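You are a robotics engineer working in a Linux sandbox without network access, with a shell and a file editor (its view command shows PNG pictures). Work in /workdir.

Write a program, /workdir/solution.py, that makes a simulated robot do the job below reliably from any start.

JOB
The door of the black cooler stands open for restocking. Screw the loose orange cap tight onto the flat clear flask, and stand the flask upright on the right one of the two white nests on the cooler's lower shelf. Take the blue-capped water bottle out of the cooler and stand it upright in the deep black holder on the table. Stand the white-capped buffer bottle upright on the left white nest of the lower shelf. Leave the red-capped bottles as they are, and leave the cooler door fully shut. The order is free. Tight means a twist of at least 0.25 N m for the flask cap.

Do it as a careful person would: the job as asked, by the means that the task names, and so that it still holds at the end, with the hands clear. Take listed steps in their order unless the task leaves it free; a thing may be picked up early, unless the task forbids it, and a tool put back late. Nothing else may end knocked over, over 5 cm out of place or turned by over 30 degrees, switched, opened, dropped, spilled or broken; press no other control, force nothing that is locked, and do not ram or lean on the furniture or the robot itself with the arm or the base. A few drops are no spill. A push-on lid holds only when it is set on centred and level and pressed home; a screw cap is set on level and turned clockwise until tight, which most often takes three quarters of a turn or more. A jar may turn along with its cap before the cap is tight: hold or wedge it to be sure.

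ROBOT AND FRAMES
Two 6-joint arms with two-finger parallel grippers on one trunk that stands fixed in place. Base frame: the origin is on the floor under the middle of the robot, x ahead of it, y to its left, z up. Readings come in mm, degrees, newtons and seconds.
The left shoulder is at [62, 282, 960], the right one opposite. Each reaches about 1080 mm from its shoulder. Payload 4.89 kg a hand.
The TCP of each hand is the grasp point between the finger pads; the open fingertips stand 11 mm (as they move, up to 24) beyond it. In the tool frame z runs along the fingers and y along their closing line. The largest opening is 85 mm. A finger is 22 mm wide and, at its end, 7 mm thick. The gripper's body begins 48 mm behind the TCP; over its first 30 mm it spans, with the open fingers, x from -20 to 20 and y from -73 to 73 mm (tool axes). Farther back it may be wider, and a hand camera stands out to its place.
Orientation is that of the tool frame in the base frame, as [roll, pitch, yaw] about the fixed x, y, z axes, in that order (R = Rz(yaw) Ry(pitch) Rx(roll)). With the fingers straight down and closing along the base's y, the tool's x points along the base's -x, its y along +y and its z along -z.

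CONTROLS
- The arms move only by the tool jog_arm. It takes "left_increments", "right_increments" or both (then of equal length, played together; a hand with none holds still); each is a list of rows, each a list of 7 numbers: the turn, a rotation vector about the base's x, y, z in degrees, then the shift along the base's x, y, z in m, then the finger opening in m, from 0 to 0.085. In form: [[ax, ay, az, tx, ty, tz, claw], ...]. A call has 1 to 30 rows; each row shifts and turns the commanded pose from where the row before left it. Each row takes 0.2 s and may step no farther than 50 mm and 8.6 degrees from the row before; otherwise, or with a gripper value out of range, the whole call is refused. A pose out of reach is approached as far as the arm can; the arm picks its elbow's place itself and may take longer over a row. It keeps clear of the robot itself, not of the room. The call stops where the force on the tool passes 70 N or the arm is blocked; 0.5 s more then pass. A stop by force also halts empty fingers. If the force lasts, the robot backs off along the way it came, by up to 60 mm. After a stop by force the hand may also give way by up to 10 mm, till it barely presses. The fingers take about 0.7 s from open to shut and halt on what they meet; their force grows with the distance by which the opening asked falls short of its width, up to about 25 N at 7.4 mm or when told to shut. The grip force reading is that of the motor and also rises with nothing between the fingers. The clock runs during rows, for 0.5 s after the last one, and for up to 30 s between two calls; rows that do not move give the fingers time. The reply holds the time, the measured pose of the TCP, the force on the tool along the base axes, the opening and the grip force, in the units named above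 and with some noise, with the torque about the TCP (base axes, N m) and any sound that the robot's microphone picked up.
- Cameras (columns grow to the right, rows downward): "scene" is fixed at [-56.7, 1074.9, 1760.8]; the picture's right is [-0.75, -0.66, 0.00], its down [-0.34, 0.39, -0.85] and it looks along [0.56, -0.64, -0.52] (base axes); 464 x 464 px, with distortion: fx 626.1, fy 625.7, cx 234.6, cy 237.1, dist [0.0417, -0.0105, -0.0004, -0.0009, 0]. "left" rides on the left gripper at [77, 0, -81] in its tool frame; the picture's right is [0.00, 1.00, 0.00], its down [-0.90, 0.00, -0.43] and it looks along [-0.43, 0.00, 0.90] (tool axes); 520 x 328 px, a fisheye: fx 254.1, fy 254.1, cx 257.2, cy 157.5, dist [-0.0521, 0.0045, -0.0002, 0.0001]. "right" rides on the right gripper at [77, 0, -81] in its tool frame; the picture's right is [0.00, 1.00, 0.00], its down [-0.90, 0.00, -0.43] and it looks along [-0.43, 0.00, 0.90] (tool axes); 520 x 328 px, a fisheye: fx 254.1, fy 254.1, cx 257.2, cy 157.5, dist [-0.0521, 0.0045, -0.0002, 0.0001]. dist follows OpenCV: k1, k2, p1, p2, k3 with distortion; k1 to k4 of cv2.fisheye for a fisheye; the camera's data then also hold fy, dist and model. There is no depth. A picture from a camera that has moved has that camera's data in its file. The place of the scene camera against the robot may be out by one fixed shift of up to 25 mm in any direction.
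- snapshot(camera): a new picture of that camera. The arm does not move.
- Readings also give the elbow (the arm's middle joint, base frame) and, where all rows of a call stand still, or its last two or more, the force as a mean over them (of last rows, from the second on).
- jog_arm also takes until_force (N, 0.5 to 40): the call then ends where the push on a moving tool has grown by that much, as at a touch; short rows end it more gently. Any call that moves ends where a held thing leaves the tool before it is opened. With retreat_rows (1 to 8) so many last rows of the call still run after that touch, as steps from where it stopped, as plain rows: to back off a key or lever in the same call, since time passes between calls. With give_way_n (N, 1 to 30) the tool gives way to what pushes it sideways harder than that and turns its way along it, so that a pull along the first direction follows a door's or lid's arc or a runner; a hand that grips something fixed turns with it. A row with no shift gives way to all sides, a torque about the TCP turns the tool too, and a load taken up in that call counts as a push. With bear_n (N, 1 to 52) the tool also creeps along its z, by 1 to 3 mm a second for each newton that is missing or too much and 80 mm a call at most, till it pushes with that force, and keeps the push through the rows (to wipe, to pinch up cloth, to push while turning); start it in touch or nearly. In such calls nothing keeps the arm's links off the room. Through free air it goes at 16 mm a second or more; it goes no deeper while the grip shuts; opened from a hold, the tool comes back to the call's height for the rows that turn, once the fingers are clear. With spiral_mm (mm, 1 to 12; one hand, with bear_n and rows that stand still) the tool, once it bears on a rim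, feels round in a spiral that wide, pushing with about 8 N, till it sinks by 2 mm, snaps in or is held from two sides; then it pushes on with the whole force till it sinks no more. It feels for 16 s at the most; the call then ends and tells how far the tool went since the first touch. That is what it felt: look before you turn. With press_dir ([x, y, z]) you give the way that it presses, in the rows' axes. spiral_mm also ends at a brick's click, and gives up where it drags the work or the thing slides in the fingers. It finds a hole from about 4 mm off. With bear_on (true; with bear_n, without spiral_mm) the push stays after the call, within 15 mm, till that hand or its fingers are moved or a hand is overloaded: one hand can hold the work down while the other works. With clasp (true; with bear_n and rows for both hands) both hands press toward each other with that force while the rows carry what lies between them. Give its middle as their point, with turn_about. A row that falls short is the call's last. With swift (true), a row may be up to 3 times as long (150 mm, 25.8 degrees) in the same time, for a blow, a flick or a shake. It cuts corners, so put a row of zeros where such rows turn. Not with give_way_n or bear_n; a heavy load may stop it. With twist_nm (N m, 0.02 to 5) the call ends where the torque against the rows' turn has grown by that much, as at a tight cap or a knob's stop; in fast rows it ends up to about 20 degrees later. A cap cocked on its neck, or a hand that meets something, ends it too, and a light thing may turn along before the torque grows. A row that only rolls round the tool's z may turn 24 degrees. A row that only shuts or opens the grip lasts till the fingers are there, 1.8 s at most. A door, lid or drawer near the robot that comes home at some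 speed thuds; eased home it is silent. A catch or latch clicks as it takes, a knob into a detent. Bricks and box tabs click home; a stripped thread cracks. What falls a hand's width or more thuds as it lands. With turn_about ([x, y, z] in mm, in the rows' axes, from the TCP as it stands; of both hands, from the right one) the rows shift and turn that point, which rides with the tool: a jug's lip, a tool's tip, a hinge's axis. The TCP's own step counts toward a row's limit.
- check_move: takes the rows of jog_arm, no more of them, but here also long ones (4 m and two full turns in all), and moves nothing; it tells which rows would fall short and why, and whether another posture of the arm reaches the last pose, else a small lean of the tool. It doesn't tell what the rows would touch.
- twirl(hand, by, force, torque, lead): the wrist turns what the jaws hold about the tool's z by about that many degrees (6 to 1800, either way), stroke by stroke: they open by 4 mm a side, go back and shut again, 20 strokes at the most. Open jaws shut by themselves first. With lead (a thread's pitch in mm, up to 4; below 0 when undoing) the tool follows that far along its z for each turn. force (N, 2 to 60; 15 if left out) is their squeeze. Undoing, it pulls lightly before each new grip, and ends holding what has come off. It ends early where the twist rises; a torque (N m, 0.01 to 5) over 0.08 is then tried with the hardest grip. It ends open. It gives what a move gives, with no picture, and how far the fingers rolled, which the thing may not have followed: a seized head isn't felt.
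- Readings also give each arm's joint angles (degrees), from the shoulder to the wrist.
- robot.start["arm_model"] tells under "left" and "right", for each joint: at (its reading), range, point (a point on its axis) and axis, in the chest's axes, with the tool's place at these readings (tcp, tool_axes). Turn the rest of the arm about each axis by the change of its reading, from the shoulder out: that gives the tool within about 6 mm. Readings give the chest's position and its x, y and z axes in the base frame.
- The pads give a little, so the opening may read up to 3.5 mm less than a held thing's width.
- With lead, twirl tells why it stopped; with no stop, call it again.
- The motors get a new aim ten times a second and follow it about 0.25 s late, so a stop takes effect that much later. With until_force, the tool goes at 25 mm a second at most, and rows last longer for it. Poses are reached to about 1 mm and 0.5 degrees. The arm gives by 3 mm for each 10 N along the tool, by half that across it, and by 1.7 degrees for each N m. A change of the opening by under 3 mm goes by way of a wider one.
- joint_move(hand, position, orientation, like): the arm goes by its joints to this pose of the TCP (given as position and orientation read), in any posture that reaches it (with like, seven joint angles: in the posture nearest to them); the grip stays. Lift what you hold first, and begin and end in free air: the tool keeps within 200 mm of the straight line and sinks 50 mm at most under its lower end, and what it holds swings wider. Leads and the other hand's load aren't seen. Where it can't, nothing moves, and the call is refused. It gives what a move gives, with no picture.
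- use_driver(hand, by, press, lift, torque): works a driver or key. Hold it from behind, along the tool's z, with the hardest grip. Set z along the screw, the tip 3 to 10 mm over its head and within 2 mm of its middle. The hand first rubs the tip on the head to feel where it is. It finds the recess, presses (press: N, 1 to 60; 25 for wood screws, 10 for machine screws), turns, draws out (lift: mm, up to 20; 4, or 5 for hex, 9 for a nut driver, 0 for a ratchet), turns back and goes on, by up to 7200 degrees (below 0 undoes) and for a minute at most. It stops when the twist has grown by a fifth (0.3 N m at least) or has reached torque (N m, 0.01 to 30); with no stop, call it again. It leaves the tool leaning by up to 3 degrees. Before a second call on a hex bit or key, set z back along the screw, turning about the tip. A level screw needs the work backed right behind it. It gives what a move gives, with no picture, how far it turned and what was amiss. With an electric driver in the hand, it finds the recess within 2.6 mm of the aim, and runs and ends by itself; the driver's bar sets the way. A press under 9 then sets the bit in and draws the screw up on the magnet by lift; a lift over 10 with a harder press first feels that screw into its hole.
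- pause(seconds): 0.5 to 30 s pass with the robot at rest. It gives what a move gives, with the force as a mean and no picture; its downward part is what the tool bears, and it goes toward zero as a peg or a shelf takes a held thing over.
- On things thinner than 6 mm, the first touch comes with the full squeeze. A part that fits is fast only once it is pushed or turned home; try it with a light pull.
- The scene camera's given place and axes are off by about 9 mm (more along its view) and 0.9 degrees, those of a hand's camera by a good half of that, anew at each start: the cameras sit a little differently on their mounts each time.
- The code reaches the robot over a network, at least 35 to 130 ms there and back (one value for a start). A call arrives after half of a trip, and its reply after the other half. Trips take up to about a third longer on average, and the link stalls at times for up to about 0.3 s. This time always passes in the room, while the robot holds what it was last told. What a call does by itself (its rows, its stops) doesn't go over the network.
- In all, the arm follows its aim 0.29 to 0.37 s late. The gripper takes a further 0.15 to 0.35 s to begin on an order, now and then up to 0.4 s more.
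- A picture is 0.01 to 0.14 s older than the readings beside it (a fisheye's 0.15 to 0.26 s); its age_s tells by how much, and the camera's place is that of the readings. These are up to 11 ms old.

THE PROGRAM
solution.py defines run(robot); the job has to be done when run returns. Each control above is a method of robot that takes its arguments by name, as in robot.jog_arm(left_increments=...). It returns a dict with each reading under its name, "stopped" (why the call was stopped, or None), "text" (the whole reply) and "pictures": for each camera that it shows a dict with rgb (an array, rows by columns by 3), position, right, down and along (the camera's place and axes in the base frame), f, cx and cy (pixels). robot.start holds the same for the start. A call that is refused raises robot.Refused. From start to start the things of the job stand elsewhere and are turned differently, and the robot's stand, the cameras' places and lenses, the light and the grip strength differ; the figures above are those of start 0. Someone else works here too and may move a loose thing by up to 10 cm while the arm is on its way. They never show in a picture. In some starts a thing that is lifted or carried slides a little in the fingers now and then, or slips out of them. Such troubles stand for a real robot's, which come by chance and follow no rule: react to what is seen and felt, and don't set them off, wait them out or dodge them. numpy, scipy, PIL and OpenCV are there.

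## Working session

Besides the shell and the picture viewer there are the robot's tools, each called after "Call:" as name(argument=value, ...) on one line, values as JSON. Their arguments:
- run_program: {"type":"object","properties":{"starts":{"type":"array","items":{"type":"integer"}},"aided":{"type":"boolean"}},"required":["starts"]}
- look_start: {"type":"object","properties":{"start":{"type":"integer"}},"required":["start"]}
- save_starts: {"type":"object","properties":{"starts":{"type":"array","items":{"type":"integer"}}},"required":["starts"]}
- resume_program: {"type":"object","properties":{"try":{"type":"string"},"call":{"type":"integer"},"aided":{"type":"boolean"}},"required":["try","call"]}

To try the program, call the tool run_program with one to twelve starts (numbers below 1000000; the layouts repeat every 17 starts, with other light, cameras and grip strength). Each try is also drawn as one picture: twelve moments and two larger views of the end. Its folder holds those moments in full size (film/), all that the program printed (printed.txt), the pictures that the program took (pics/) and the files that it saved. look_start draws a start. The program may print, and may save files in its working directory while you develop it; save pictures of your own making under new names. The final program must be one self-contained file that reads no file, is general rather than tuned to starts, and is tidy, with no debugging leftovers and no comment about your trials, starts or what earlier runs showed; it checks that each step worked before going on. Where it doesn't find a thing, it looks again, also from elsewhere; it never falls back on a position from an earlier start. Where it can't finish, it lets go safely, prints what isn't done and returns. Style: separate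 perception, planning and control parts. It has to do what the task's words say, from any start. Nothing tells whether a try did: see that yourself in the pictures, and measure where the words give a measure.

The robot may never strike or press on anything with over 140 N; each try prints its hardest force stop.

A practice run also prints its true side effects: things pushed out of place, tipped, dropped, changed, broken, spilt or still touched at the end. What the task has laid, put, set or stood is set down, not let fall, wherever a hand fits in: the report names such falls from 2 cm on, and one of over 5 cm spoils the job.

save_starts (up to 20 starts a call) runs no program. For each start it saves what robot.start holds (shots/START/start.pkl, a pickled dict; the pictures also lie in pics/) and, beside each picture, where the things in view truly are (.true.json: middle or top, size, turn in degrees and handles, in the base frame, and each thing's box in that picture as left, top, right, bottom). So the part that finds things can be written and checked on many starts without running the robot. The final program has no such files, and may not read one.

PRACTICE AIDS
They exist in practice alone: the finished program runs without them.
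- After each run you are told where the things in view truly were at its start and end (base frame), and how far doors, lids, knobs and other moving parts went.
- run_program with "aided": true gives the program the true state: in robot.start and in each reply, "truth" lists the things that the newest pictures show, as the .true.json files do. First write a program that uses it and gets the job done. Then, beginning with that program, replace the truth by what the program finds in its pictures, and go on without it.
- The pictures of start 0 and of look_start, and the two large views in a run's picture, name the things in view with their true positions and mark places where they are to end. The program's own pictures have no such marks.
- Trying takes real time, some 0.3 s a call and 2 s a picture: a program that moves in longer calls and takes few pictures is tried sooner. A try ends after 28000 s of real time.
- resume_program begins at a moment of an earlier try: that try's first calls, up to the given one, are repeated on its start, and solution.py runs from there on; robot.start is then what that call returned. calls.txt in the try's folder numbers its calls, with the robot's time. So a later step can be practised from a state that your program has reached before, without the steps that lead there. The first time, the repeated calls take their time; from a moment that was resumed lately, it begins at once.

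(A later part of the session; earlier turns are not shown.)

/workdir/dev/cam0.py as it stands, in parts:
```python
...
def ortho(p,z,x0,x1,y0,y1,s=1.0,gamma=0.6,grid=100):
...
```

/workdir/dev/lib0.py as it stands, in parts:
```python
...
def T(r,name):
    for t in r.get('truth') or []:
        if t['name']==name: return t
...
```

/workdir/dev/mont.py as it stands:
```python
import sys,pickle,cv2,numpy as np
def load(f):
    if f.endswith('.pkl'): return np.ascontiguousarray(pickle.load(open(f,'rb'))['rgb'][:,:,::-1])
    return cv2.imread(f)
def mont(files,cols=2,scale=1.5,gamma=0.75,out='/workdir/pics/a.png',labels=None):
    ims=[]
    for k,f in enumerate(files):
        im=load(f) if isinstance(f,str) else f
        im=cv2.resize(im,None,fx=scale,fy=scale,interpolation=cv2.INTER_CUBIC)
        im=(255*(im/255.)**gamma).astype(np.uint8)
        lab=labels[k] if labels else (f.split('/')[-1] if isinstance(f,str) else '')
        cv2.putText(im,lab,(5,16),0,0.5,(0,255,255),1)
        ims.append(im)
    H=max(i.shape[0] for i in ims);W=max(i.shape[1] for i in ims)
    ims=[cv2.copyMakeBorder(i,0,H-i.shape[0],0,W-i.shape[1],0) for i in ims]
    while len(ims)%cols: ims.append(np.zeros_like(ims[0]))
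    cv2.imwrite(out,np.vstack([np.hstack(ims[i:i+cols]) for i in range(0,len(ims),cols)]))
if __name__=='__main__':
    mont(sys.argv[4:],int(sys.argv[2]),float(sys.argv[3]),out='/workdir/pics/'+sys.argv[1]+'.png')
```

View /workdir/pics/a.png

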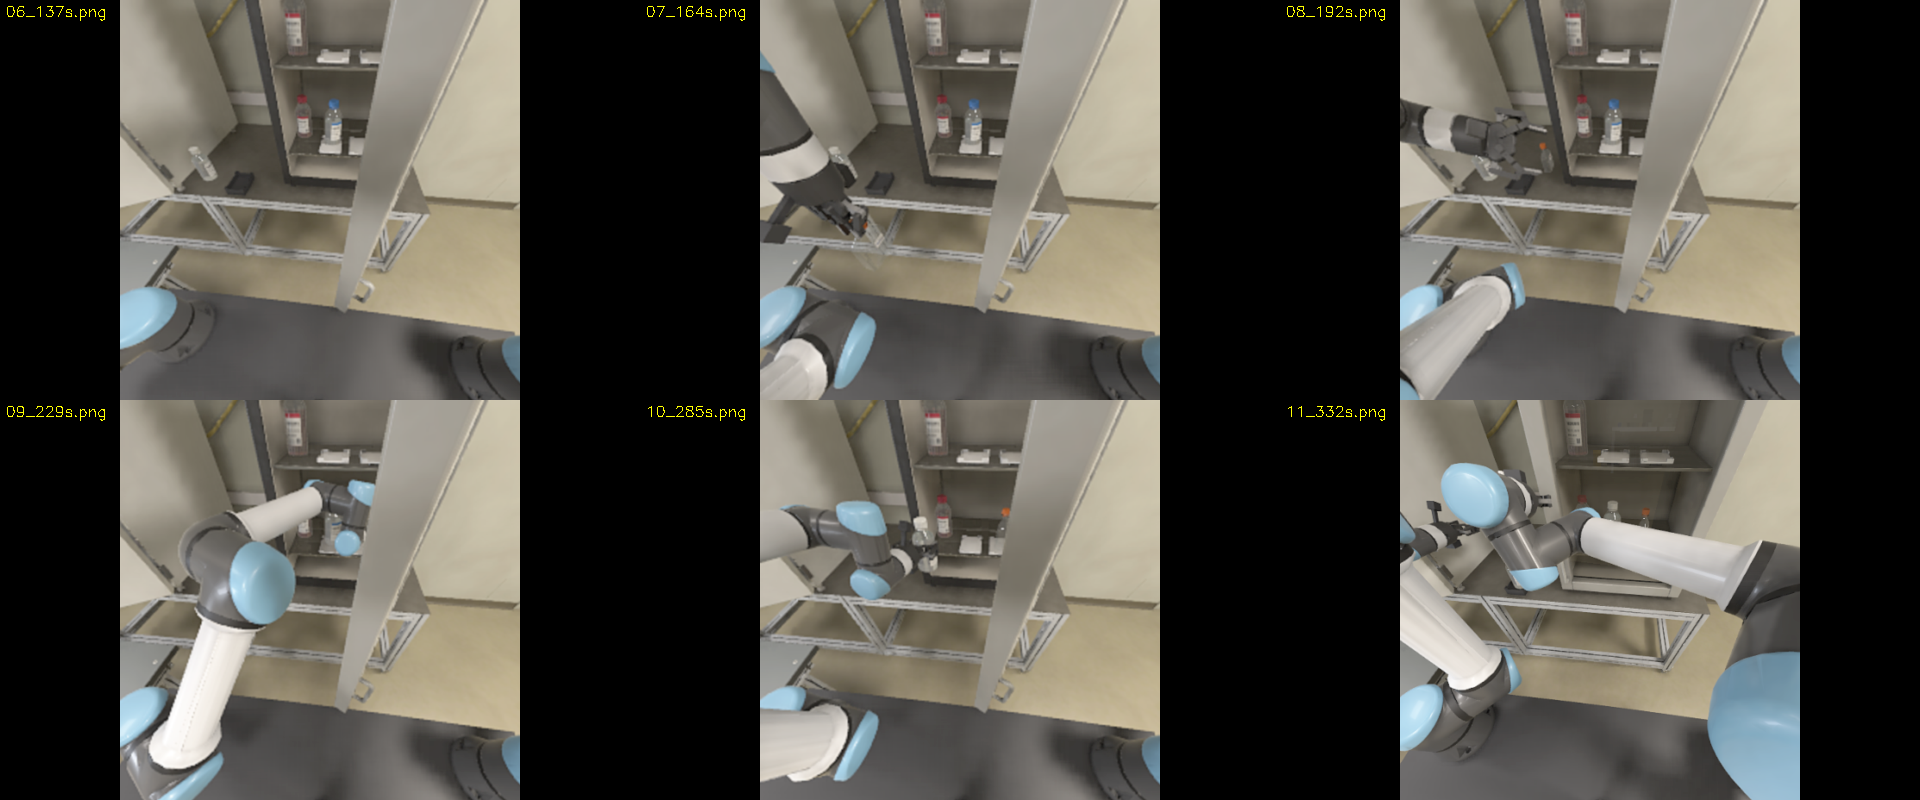

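```bash
cd /workdir/dev; cat > t2.py <<'E'
from lib0 import *
from cam0 import *
import cv2
ims=[]
for st in (3,6):
  R=f'../runs/016_start{st}/'
  V={k:pickle.load(open(R+k+'.pkl','rb')) for k in 'n0 s0 s1 s2 s3'.split()}
  V['l']=pickle.load(open(f'../shots/{st}/start.pkl','rb'))['pictures']['left']
  print(T(V['n0'],'lower left cooler nest'))
  ims.append(np.hstack([ortho(V[k],z,400,1200,550,1000,1.3,grid=50) for k,z in (('s0',842),('s3',842),('s2',842),('l',842),('s3',800))]))
cv2.imwrite('../pics/a.png',np.vstack(ims))
E
python3 t2.py
```

```text
{'name': 'lower left cooler nest', 'top': [800.0, 50.0, 1015.0], 'size': [88.0, 130.0], 'yaw': -90.0}
{'name': 'lower left cooler nest', 'top': [800.0, 50.0, 1015.0], 'size': [88.0, 130.0], 'yaw': -90.0}
```

View /workdir/pics/a.png

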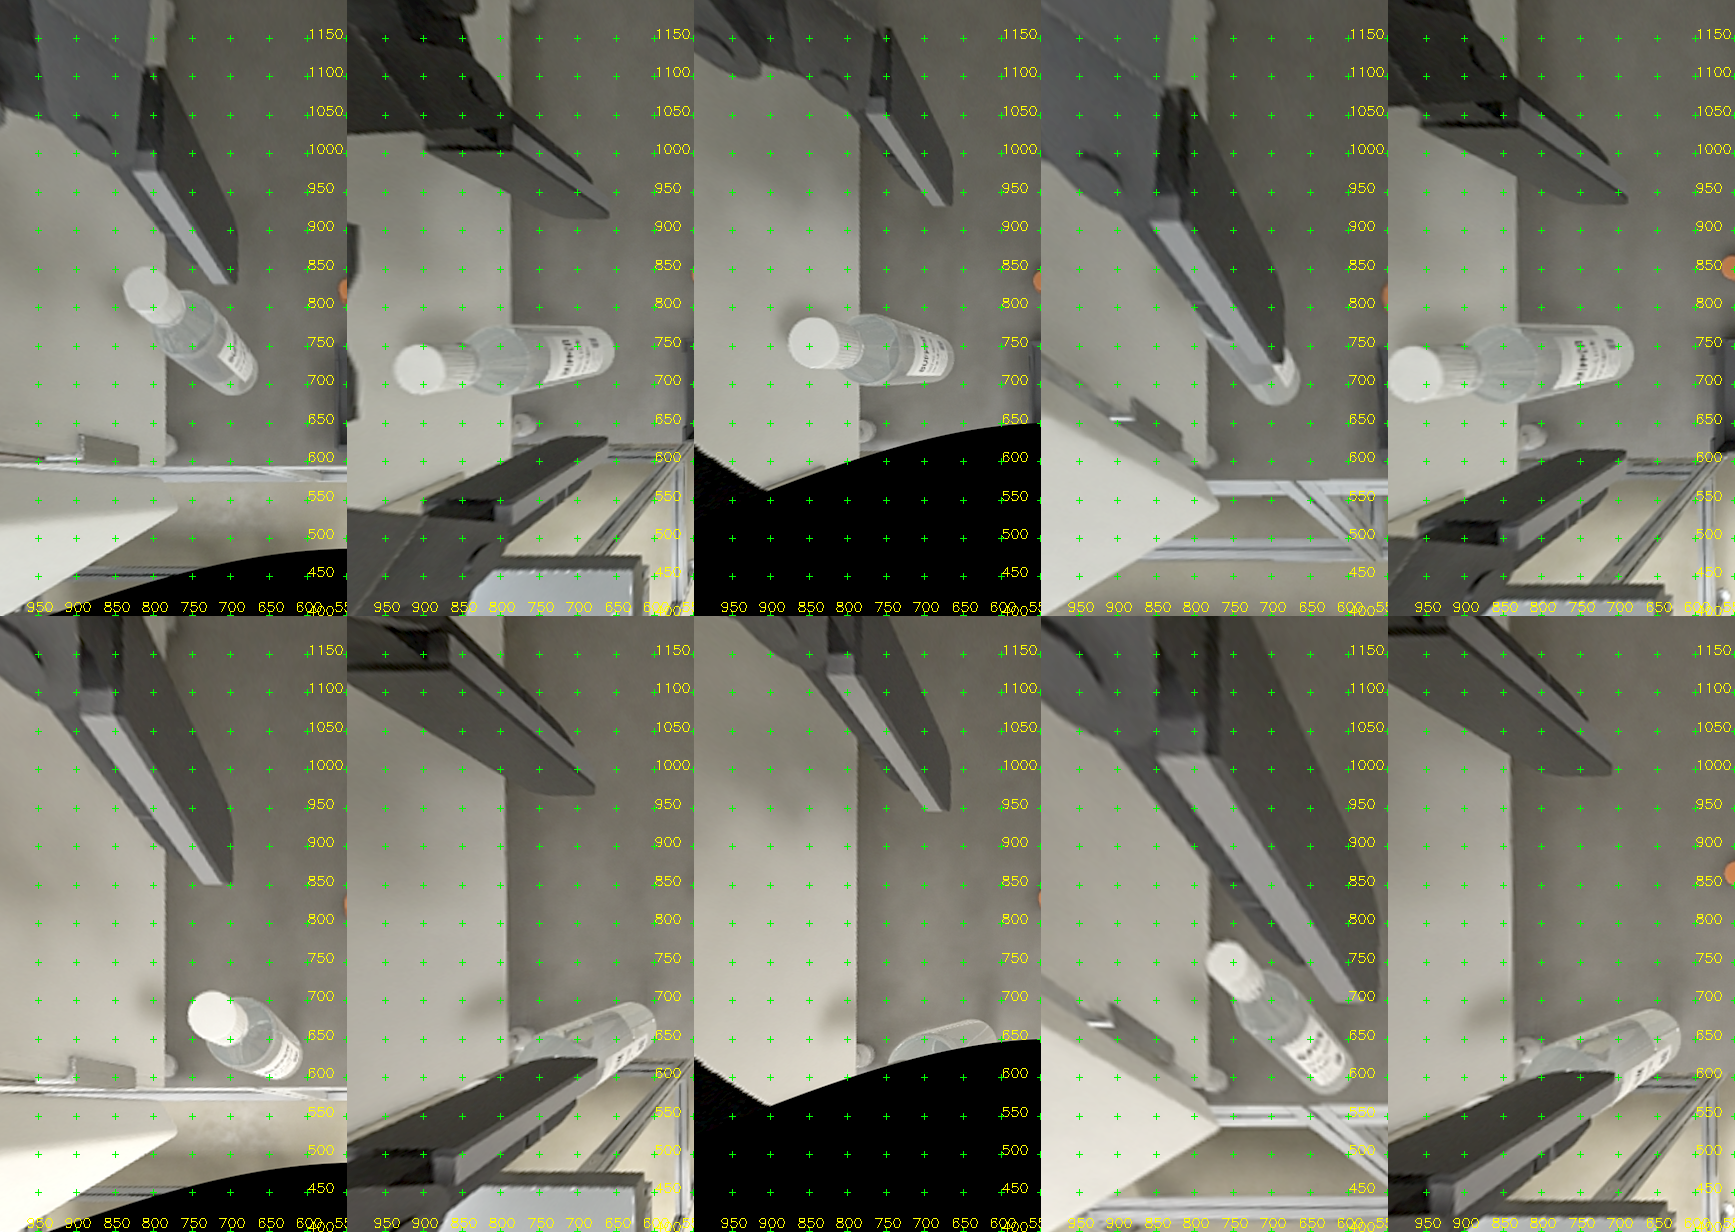

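```bash
cd /workdir/dev; R=../runs/016_start6; python3 mont.py a 3 1.25 $R/cap.pkl $R/above.pkl $R/tilted.pkl $R/seated.pkl $R/regrasp.pkl $R/carried.pkl $R/meet.pkl $R/back.pkl $R/fset.pkl $R/culhigh.pkl $R/cul.pkl $R/culmid.pkl $R/culheld.pkl $R/culset.pkl $R/ste.pkl; python3 mont.py b 3 1.25 $R/steopen.pkl $R/stemid.pkl $R/steheld.pkl $R/steset.pkl $R/bufhigh.pkl $R/buf.pkl $R/bufmid.pkl $R/bufheld.pkl $R/bufset.pkl
python3 - <<'E'
from lib0 import *
for s in (3,5,6,7,8):
    o=[]
    for k in ('above','seated','regrasp','carried','back'):
        d=pickle.load(open(f'../runs/016_start{s}/{k}.pkl','rb'));f=T(d,'culture flask');c=T(d,'flask cap')
        o.append((k,f and f['yaw'],c and c['yaw'],c and c['centre'][2]))
    print(s,o)
import json
for i in range(17):
    th={}
    for c in ['scene','left','right']:
        for t in json.load(open(f'../shots/{i}/pics/000_{c}.true.json'))['things']: th[t['name']]=t
    s=pickle.load(open(f'../shots/{i}/start.pkl','rb'))
    off=np.array(th['lower left cooler nest']['top'][:2])-[800,0]
    g=lambda n:(np.round(np.array((th[n].get('centre') or th[n]['top'])[:2])-off).astype(int).tolist(),int(th[n]['yaw'])) if n in th else None
    print(i,off,'fl',g('culture flask'),'hold',g('deep plate holder seat'),'buf',g('buffer bottle'),'wat',g('sterile water bottle'),'L',np.round(s['left_position']),'R',np.round(s['right_position']))
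E
```

```text
3 [('above', -65.0, -152.0, 993.0), ('seated', -65.0, -152.0, 954.0), ('regrasp', -66.0, 18.0, 952.0), ('carried', 2.0, 86.0, 1165.0), ('back', 2.0, 25.0, 976.0)]
5 [('above', 86.0, -26.0, 993.0), ('seated', 86.0, -26.0, 954.0), ('regrasp', 71.0, 142.0, 952.0), ('carried', 180.0, -110.0, 1164.0), ('back', -179.0, 165.0, 978.0)]
6 [('above', -152.0, -71.0, 992.0), ('seated', -152.0, -71.0, 954.0), ('regrasp', -163.0, 97.0, 952.0), ('carried', -180.0, 81.0, 1164.0), ('back', -180.0, -6.0, 981.0)]
7 [('above', 74.0, -9.0, 992.0), ('seated', 73.0, -9.0, 954.0), ('regrasp', 60.0, 160.0, 952.0), ('carried', -180.0, -79.0, 1165.0), ('back', -179.0, -164.0, 978.0)]
8 [('above', 36.0, -42.0, 992.0), ('seated', 36.0, -42.0, 954.0), ('regrasp', 12.0, 126.0, 952.0), ('carried', 0.0, 114.0, 1163.0), ('back', -1.0, 20.0, 975.0)]
0 [0. 0.] fl ([867, 376], 23) hold ([690, 372], -90) buf ([697, 603], 81) wat ([800, 0], -90) L [ 374.  292. 1293.] R [ 485. -437. 1230.]
1 [0. 0.] fl ([874, 411], -88) hold ([690, 346], -90) buf ([662, 561], 44) wat ([800, 0], -90) L [ 353.  317. 1330.] R [ 485. -437. 1230.]
2 [0. 0.] fl ([883, 433], -3) hold ([690, 357], -90) buf ([739, 611], 4) wat ([800, 0], -90) L [ 434.  355. 1281.] R [ 485. -437. 1230.]
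3 [ 0. 50.] fl ([842, 366], -65) hold ([690, 470], -90) buf ([739, 670], -1) wat ([819, -4], -54) L [ 462.  477. 1258.] R [ 383. -282. 1230.]
4 [50. 50.] fl ([859, 435], 3) hold ([690, 336], -90) buf ([776, 598], -179) wat ([800, 0], -90) L [ 371.  295. 1314.] R [ 513. -282. 1229.]
5 [0. 0.] fl ([884, 418], 86) hold ([722, 420], -90) buf ([700, 654], -48) wat ([800, 0], -90) L [ 374.  292. 1332.] R [ 485. -437. 1230.]
6 [ 0. 50.] fl ([865, 406], -152) hold ([690, 363], -90) buf ([646, 611], -40) wat ([802, -18], -10) L [ 354.  316. 1333.] R [ 384. -282. 1230.]
7 [-50.  50.] fl ([839, 419], 74) hold ([690, 383], -90) buf ([798, 669], -101) wat ([800, 0], -90) L [ 399.  394. 1290.] R [ 383. -282. 1230.]
8 [0. 0.] fl ([819, 355], 36) hold ([690, 386], -90) buf ([775, 564], 17) wat ([800, 0], -90) L [ 444.  342. 1272.] R [ 485. -438. 1230.]
9 [50.  0.] fl ([850, 346], -90) hold ([690, 386], -90) buf ([719, 606], 78) wat ([816, -1], -23) L [ 347.  324. 1315.] R [ 383. -282. 1230.]
10 [0. 0.] fl ([871, 388], 139) hold ([690, 366], -90) buf ([711, 650], 145) wat ([793, 18], 5) L [ 439.  348. 1252.] R [ 485. -437. 1230.]
11 [0. 0.] fl ([818, 361], -9) hold ([690, 448], -90) buf ([777, 617], -92) wat ([777, -11], -90) L [ 332.  339. 1344.] R [ 485. -437. 1229.]
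12 [0. 0.] fl ([879, 402], -96) hold ([690, 359], -90) buf ([781, 560], 92) wat ([800, 0], -90) L [ 415.  377. 1295.] R [ 485. -437. 1229.]
13 [0. 0.] fl ([868, 415], 113) hold ([690, 444], -90) buf ([699, 571], 63) wat ([800, 0], -90) L [ 372.  294. 1316.] R [ 485. -437. 1230.]
14 [0. 0.] fl ([885, 344], 71) hold ([690, 385], -90) buf ([720, 621], -11) wat ([784, -1], 83) L [ 386.  275. 1312.] R [ 485. -437. 1230.]
15 [0. 0.] fl ([859, 373], -1) hold ([690, 383], -90) buf ([666, 635], 85) wat ([832, -7], 175) L [ 358.  311. 1314.] R [ 485. -437. 1230.]
16 [0. 0.] fl ([878, 332], -71) hold ([662, 420], -90) buf ([788, 614], 150) wat ([824, -5], 35) L [ 474.  464. 1245.] R [ 485. -437. 1230.]
```

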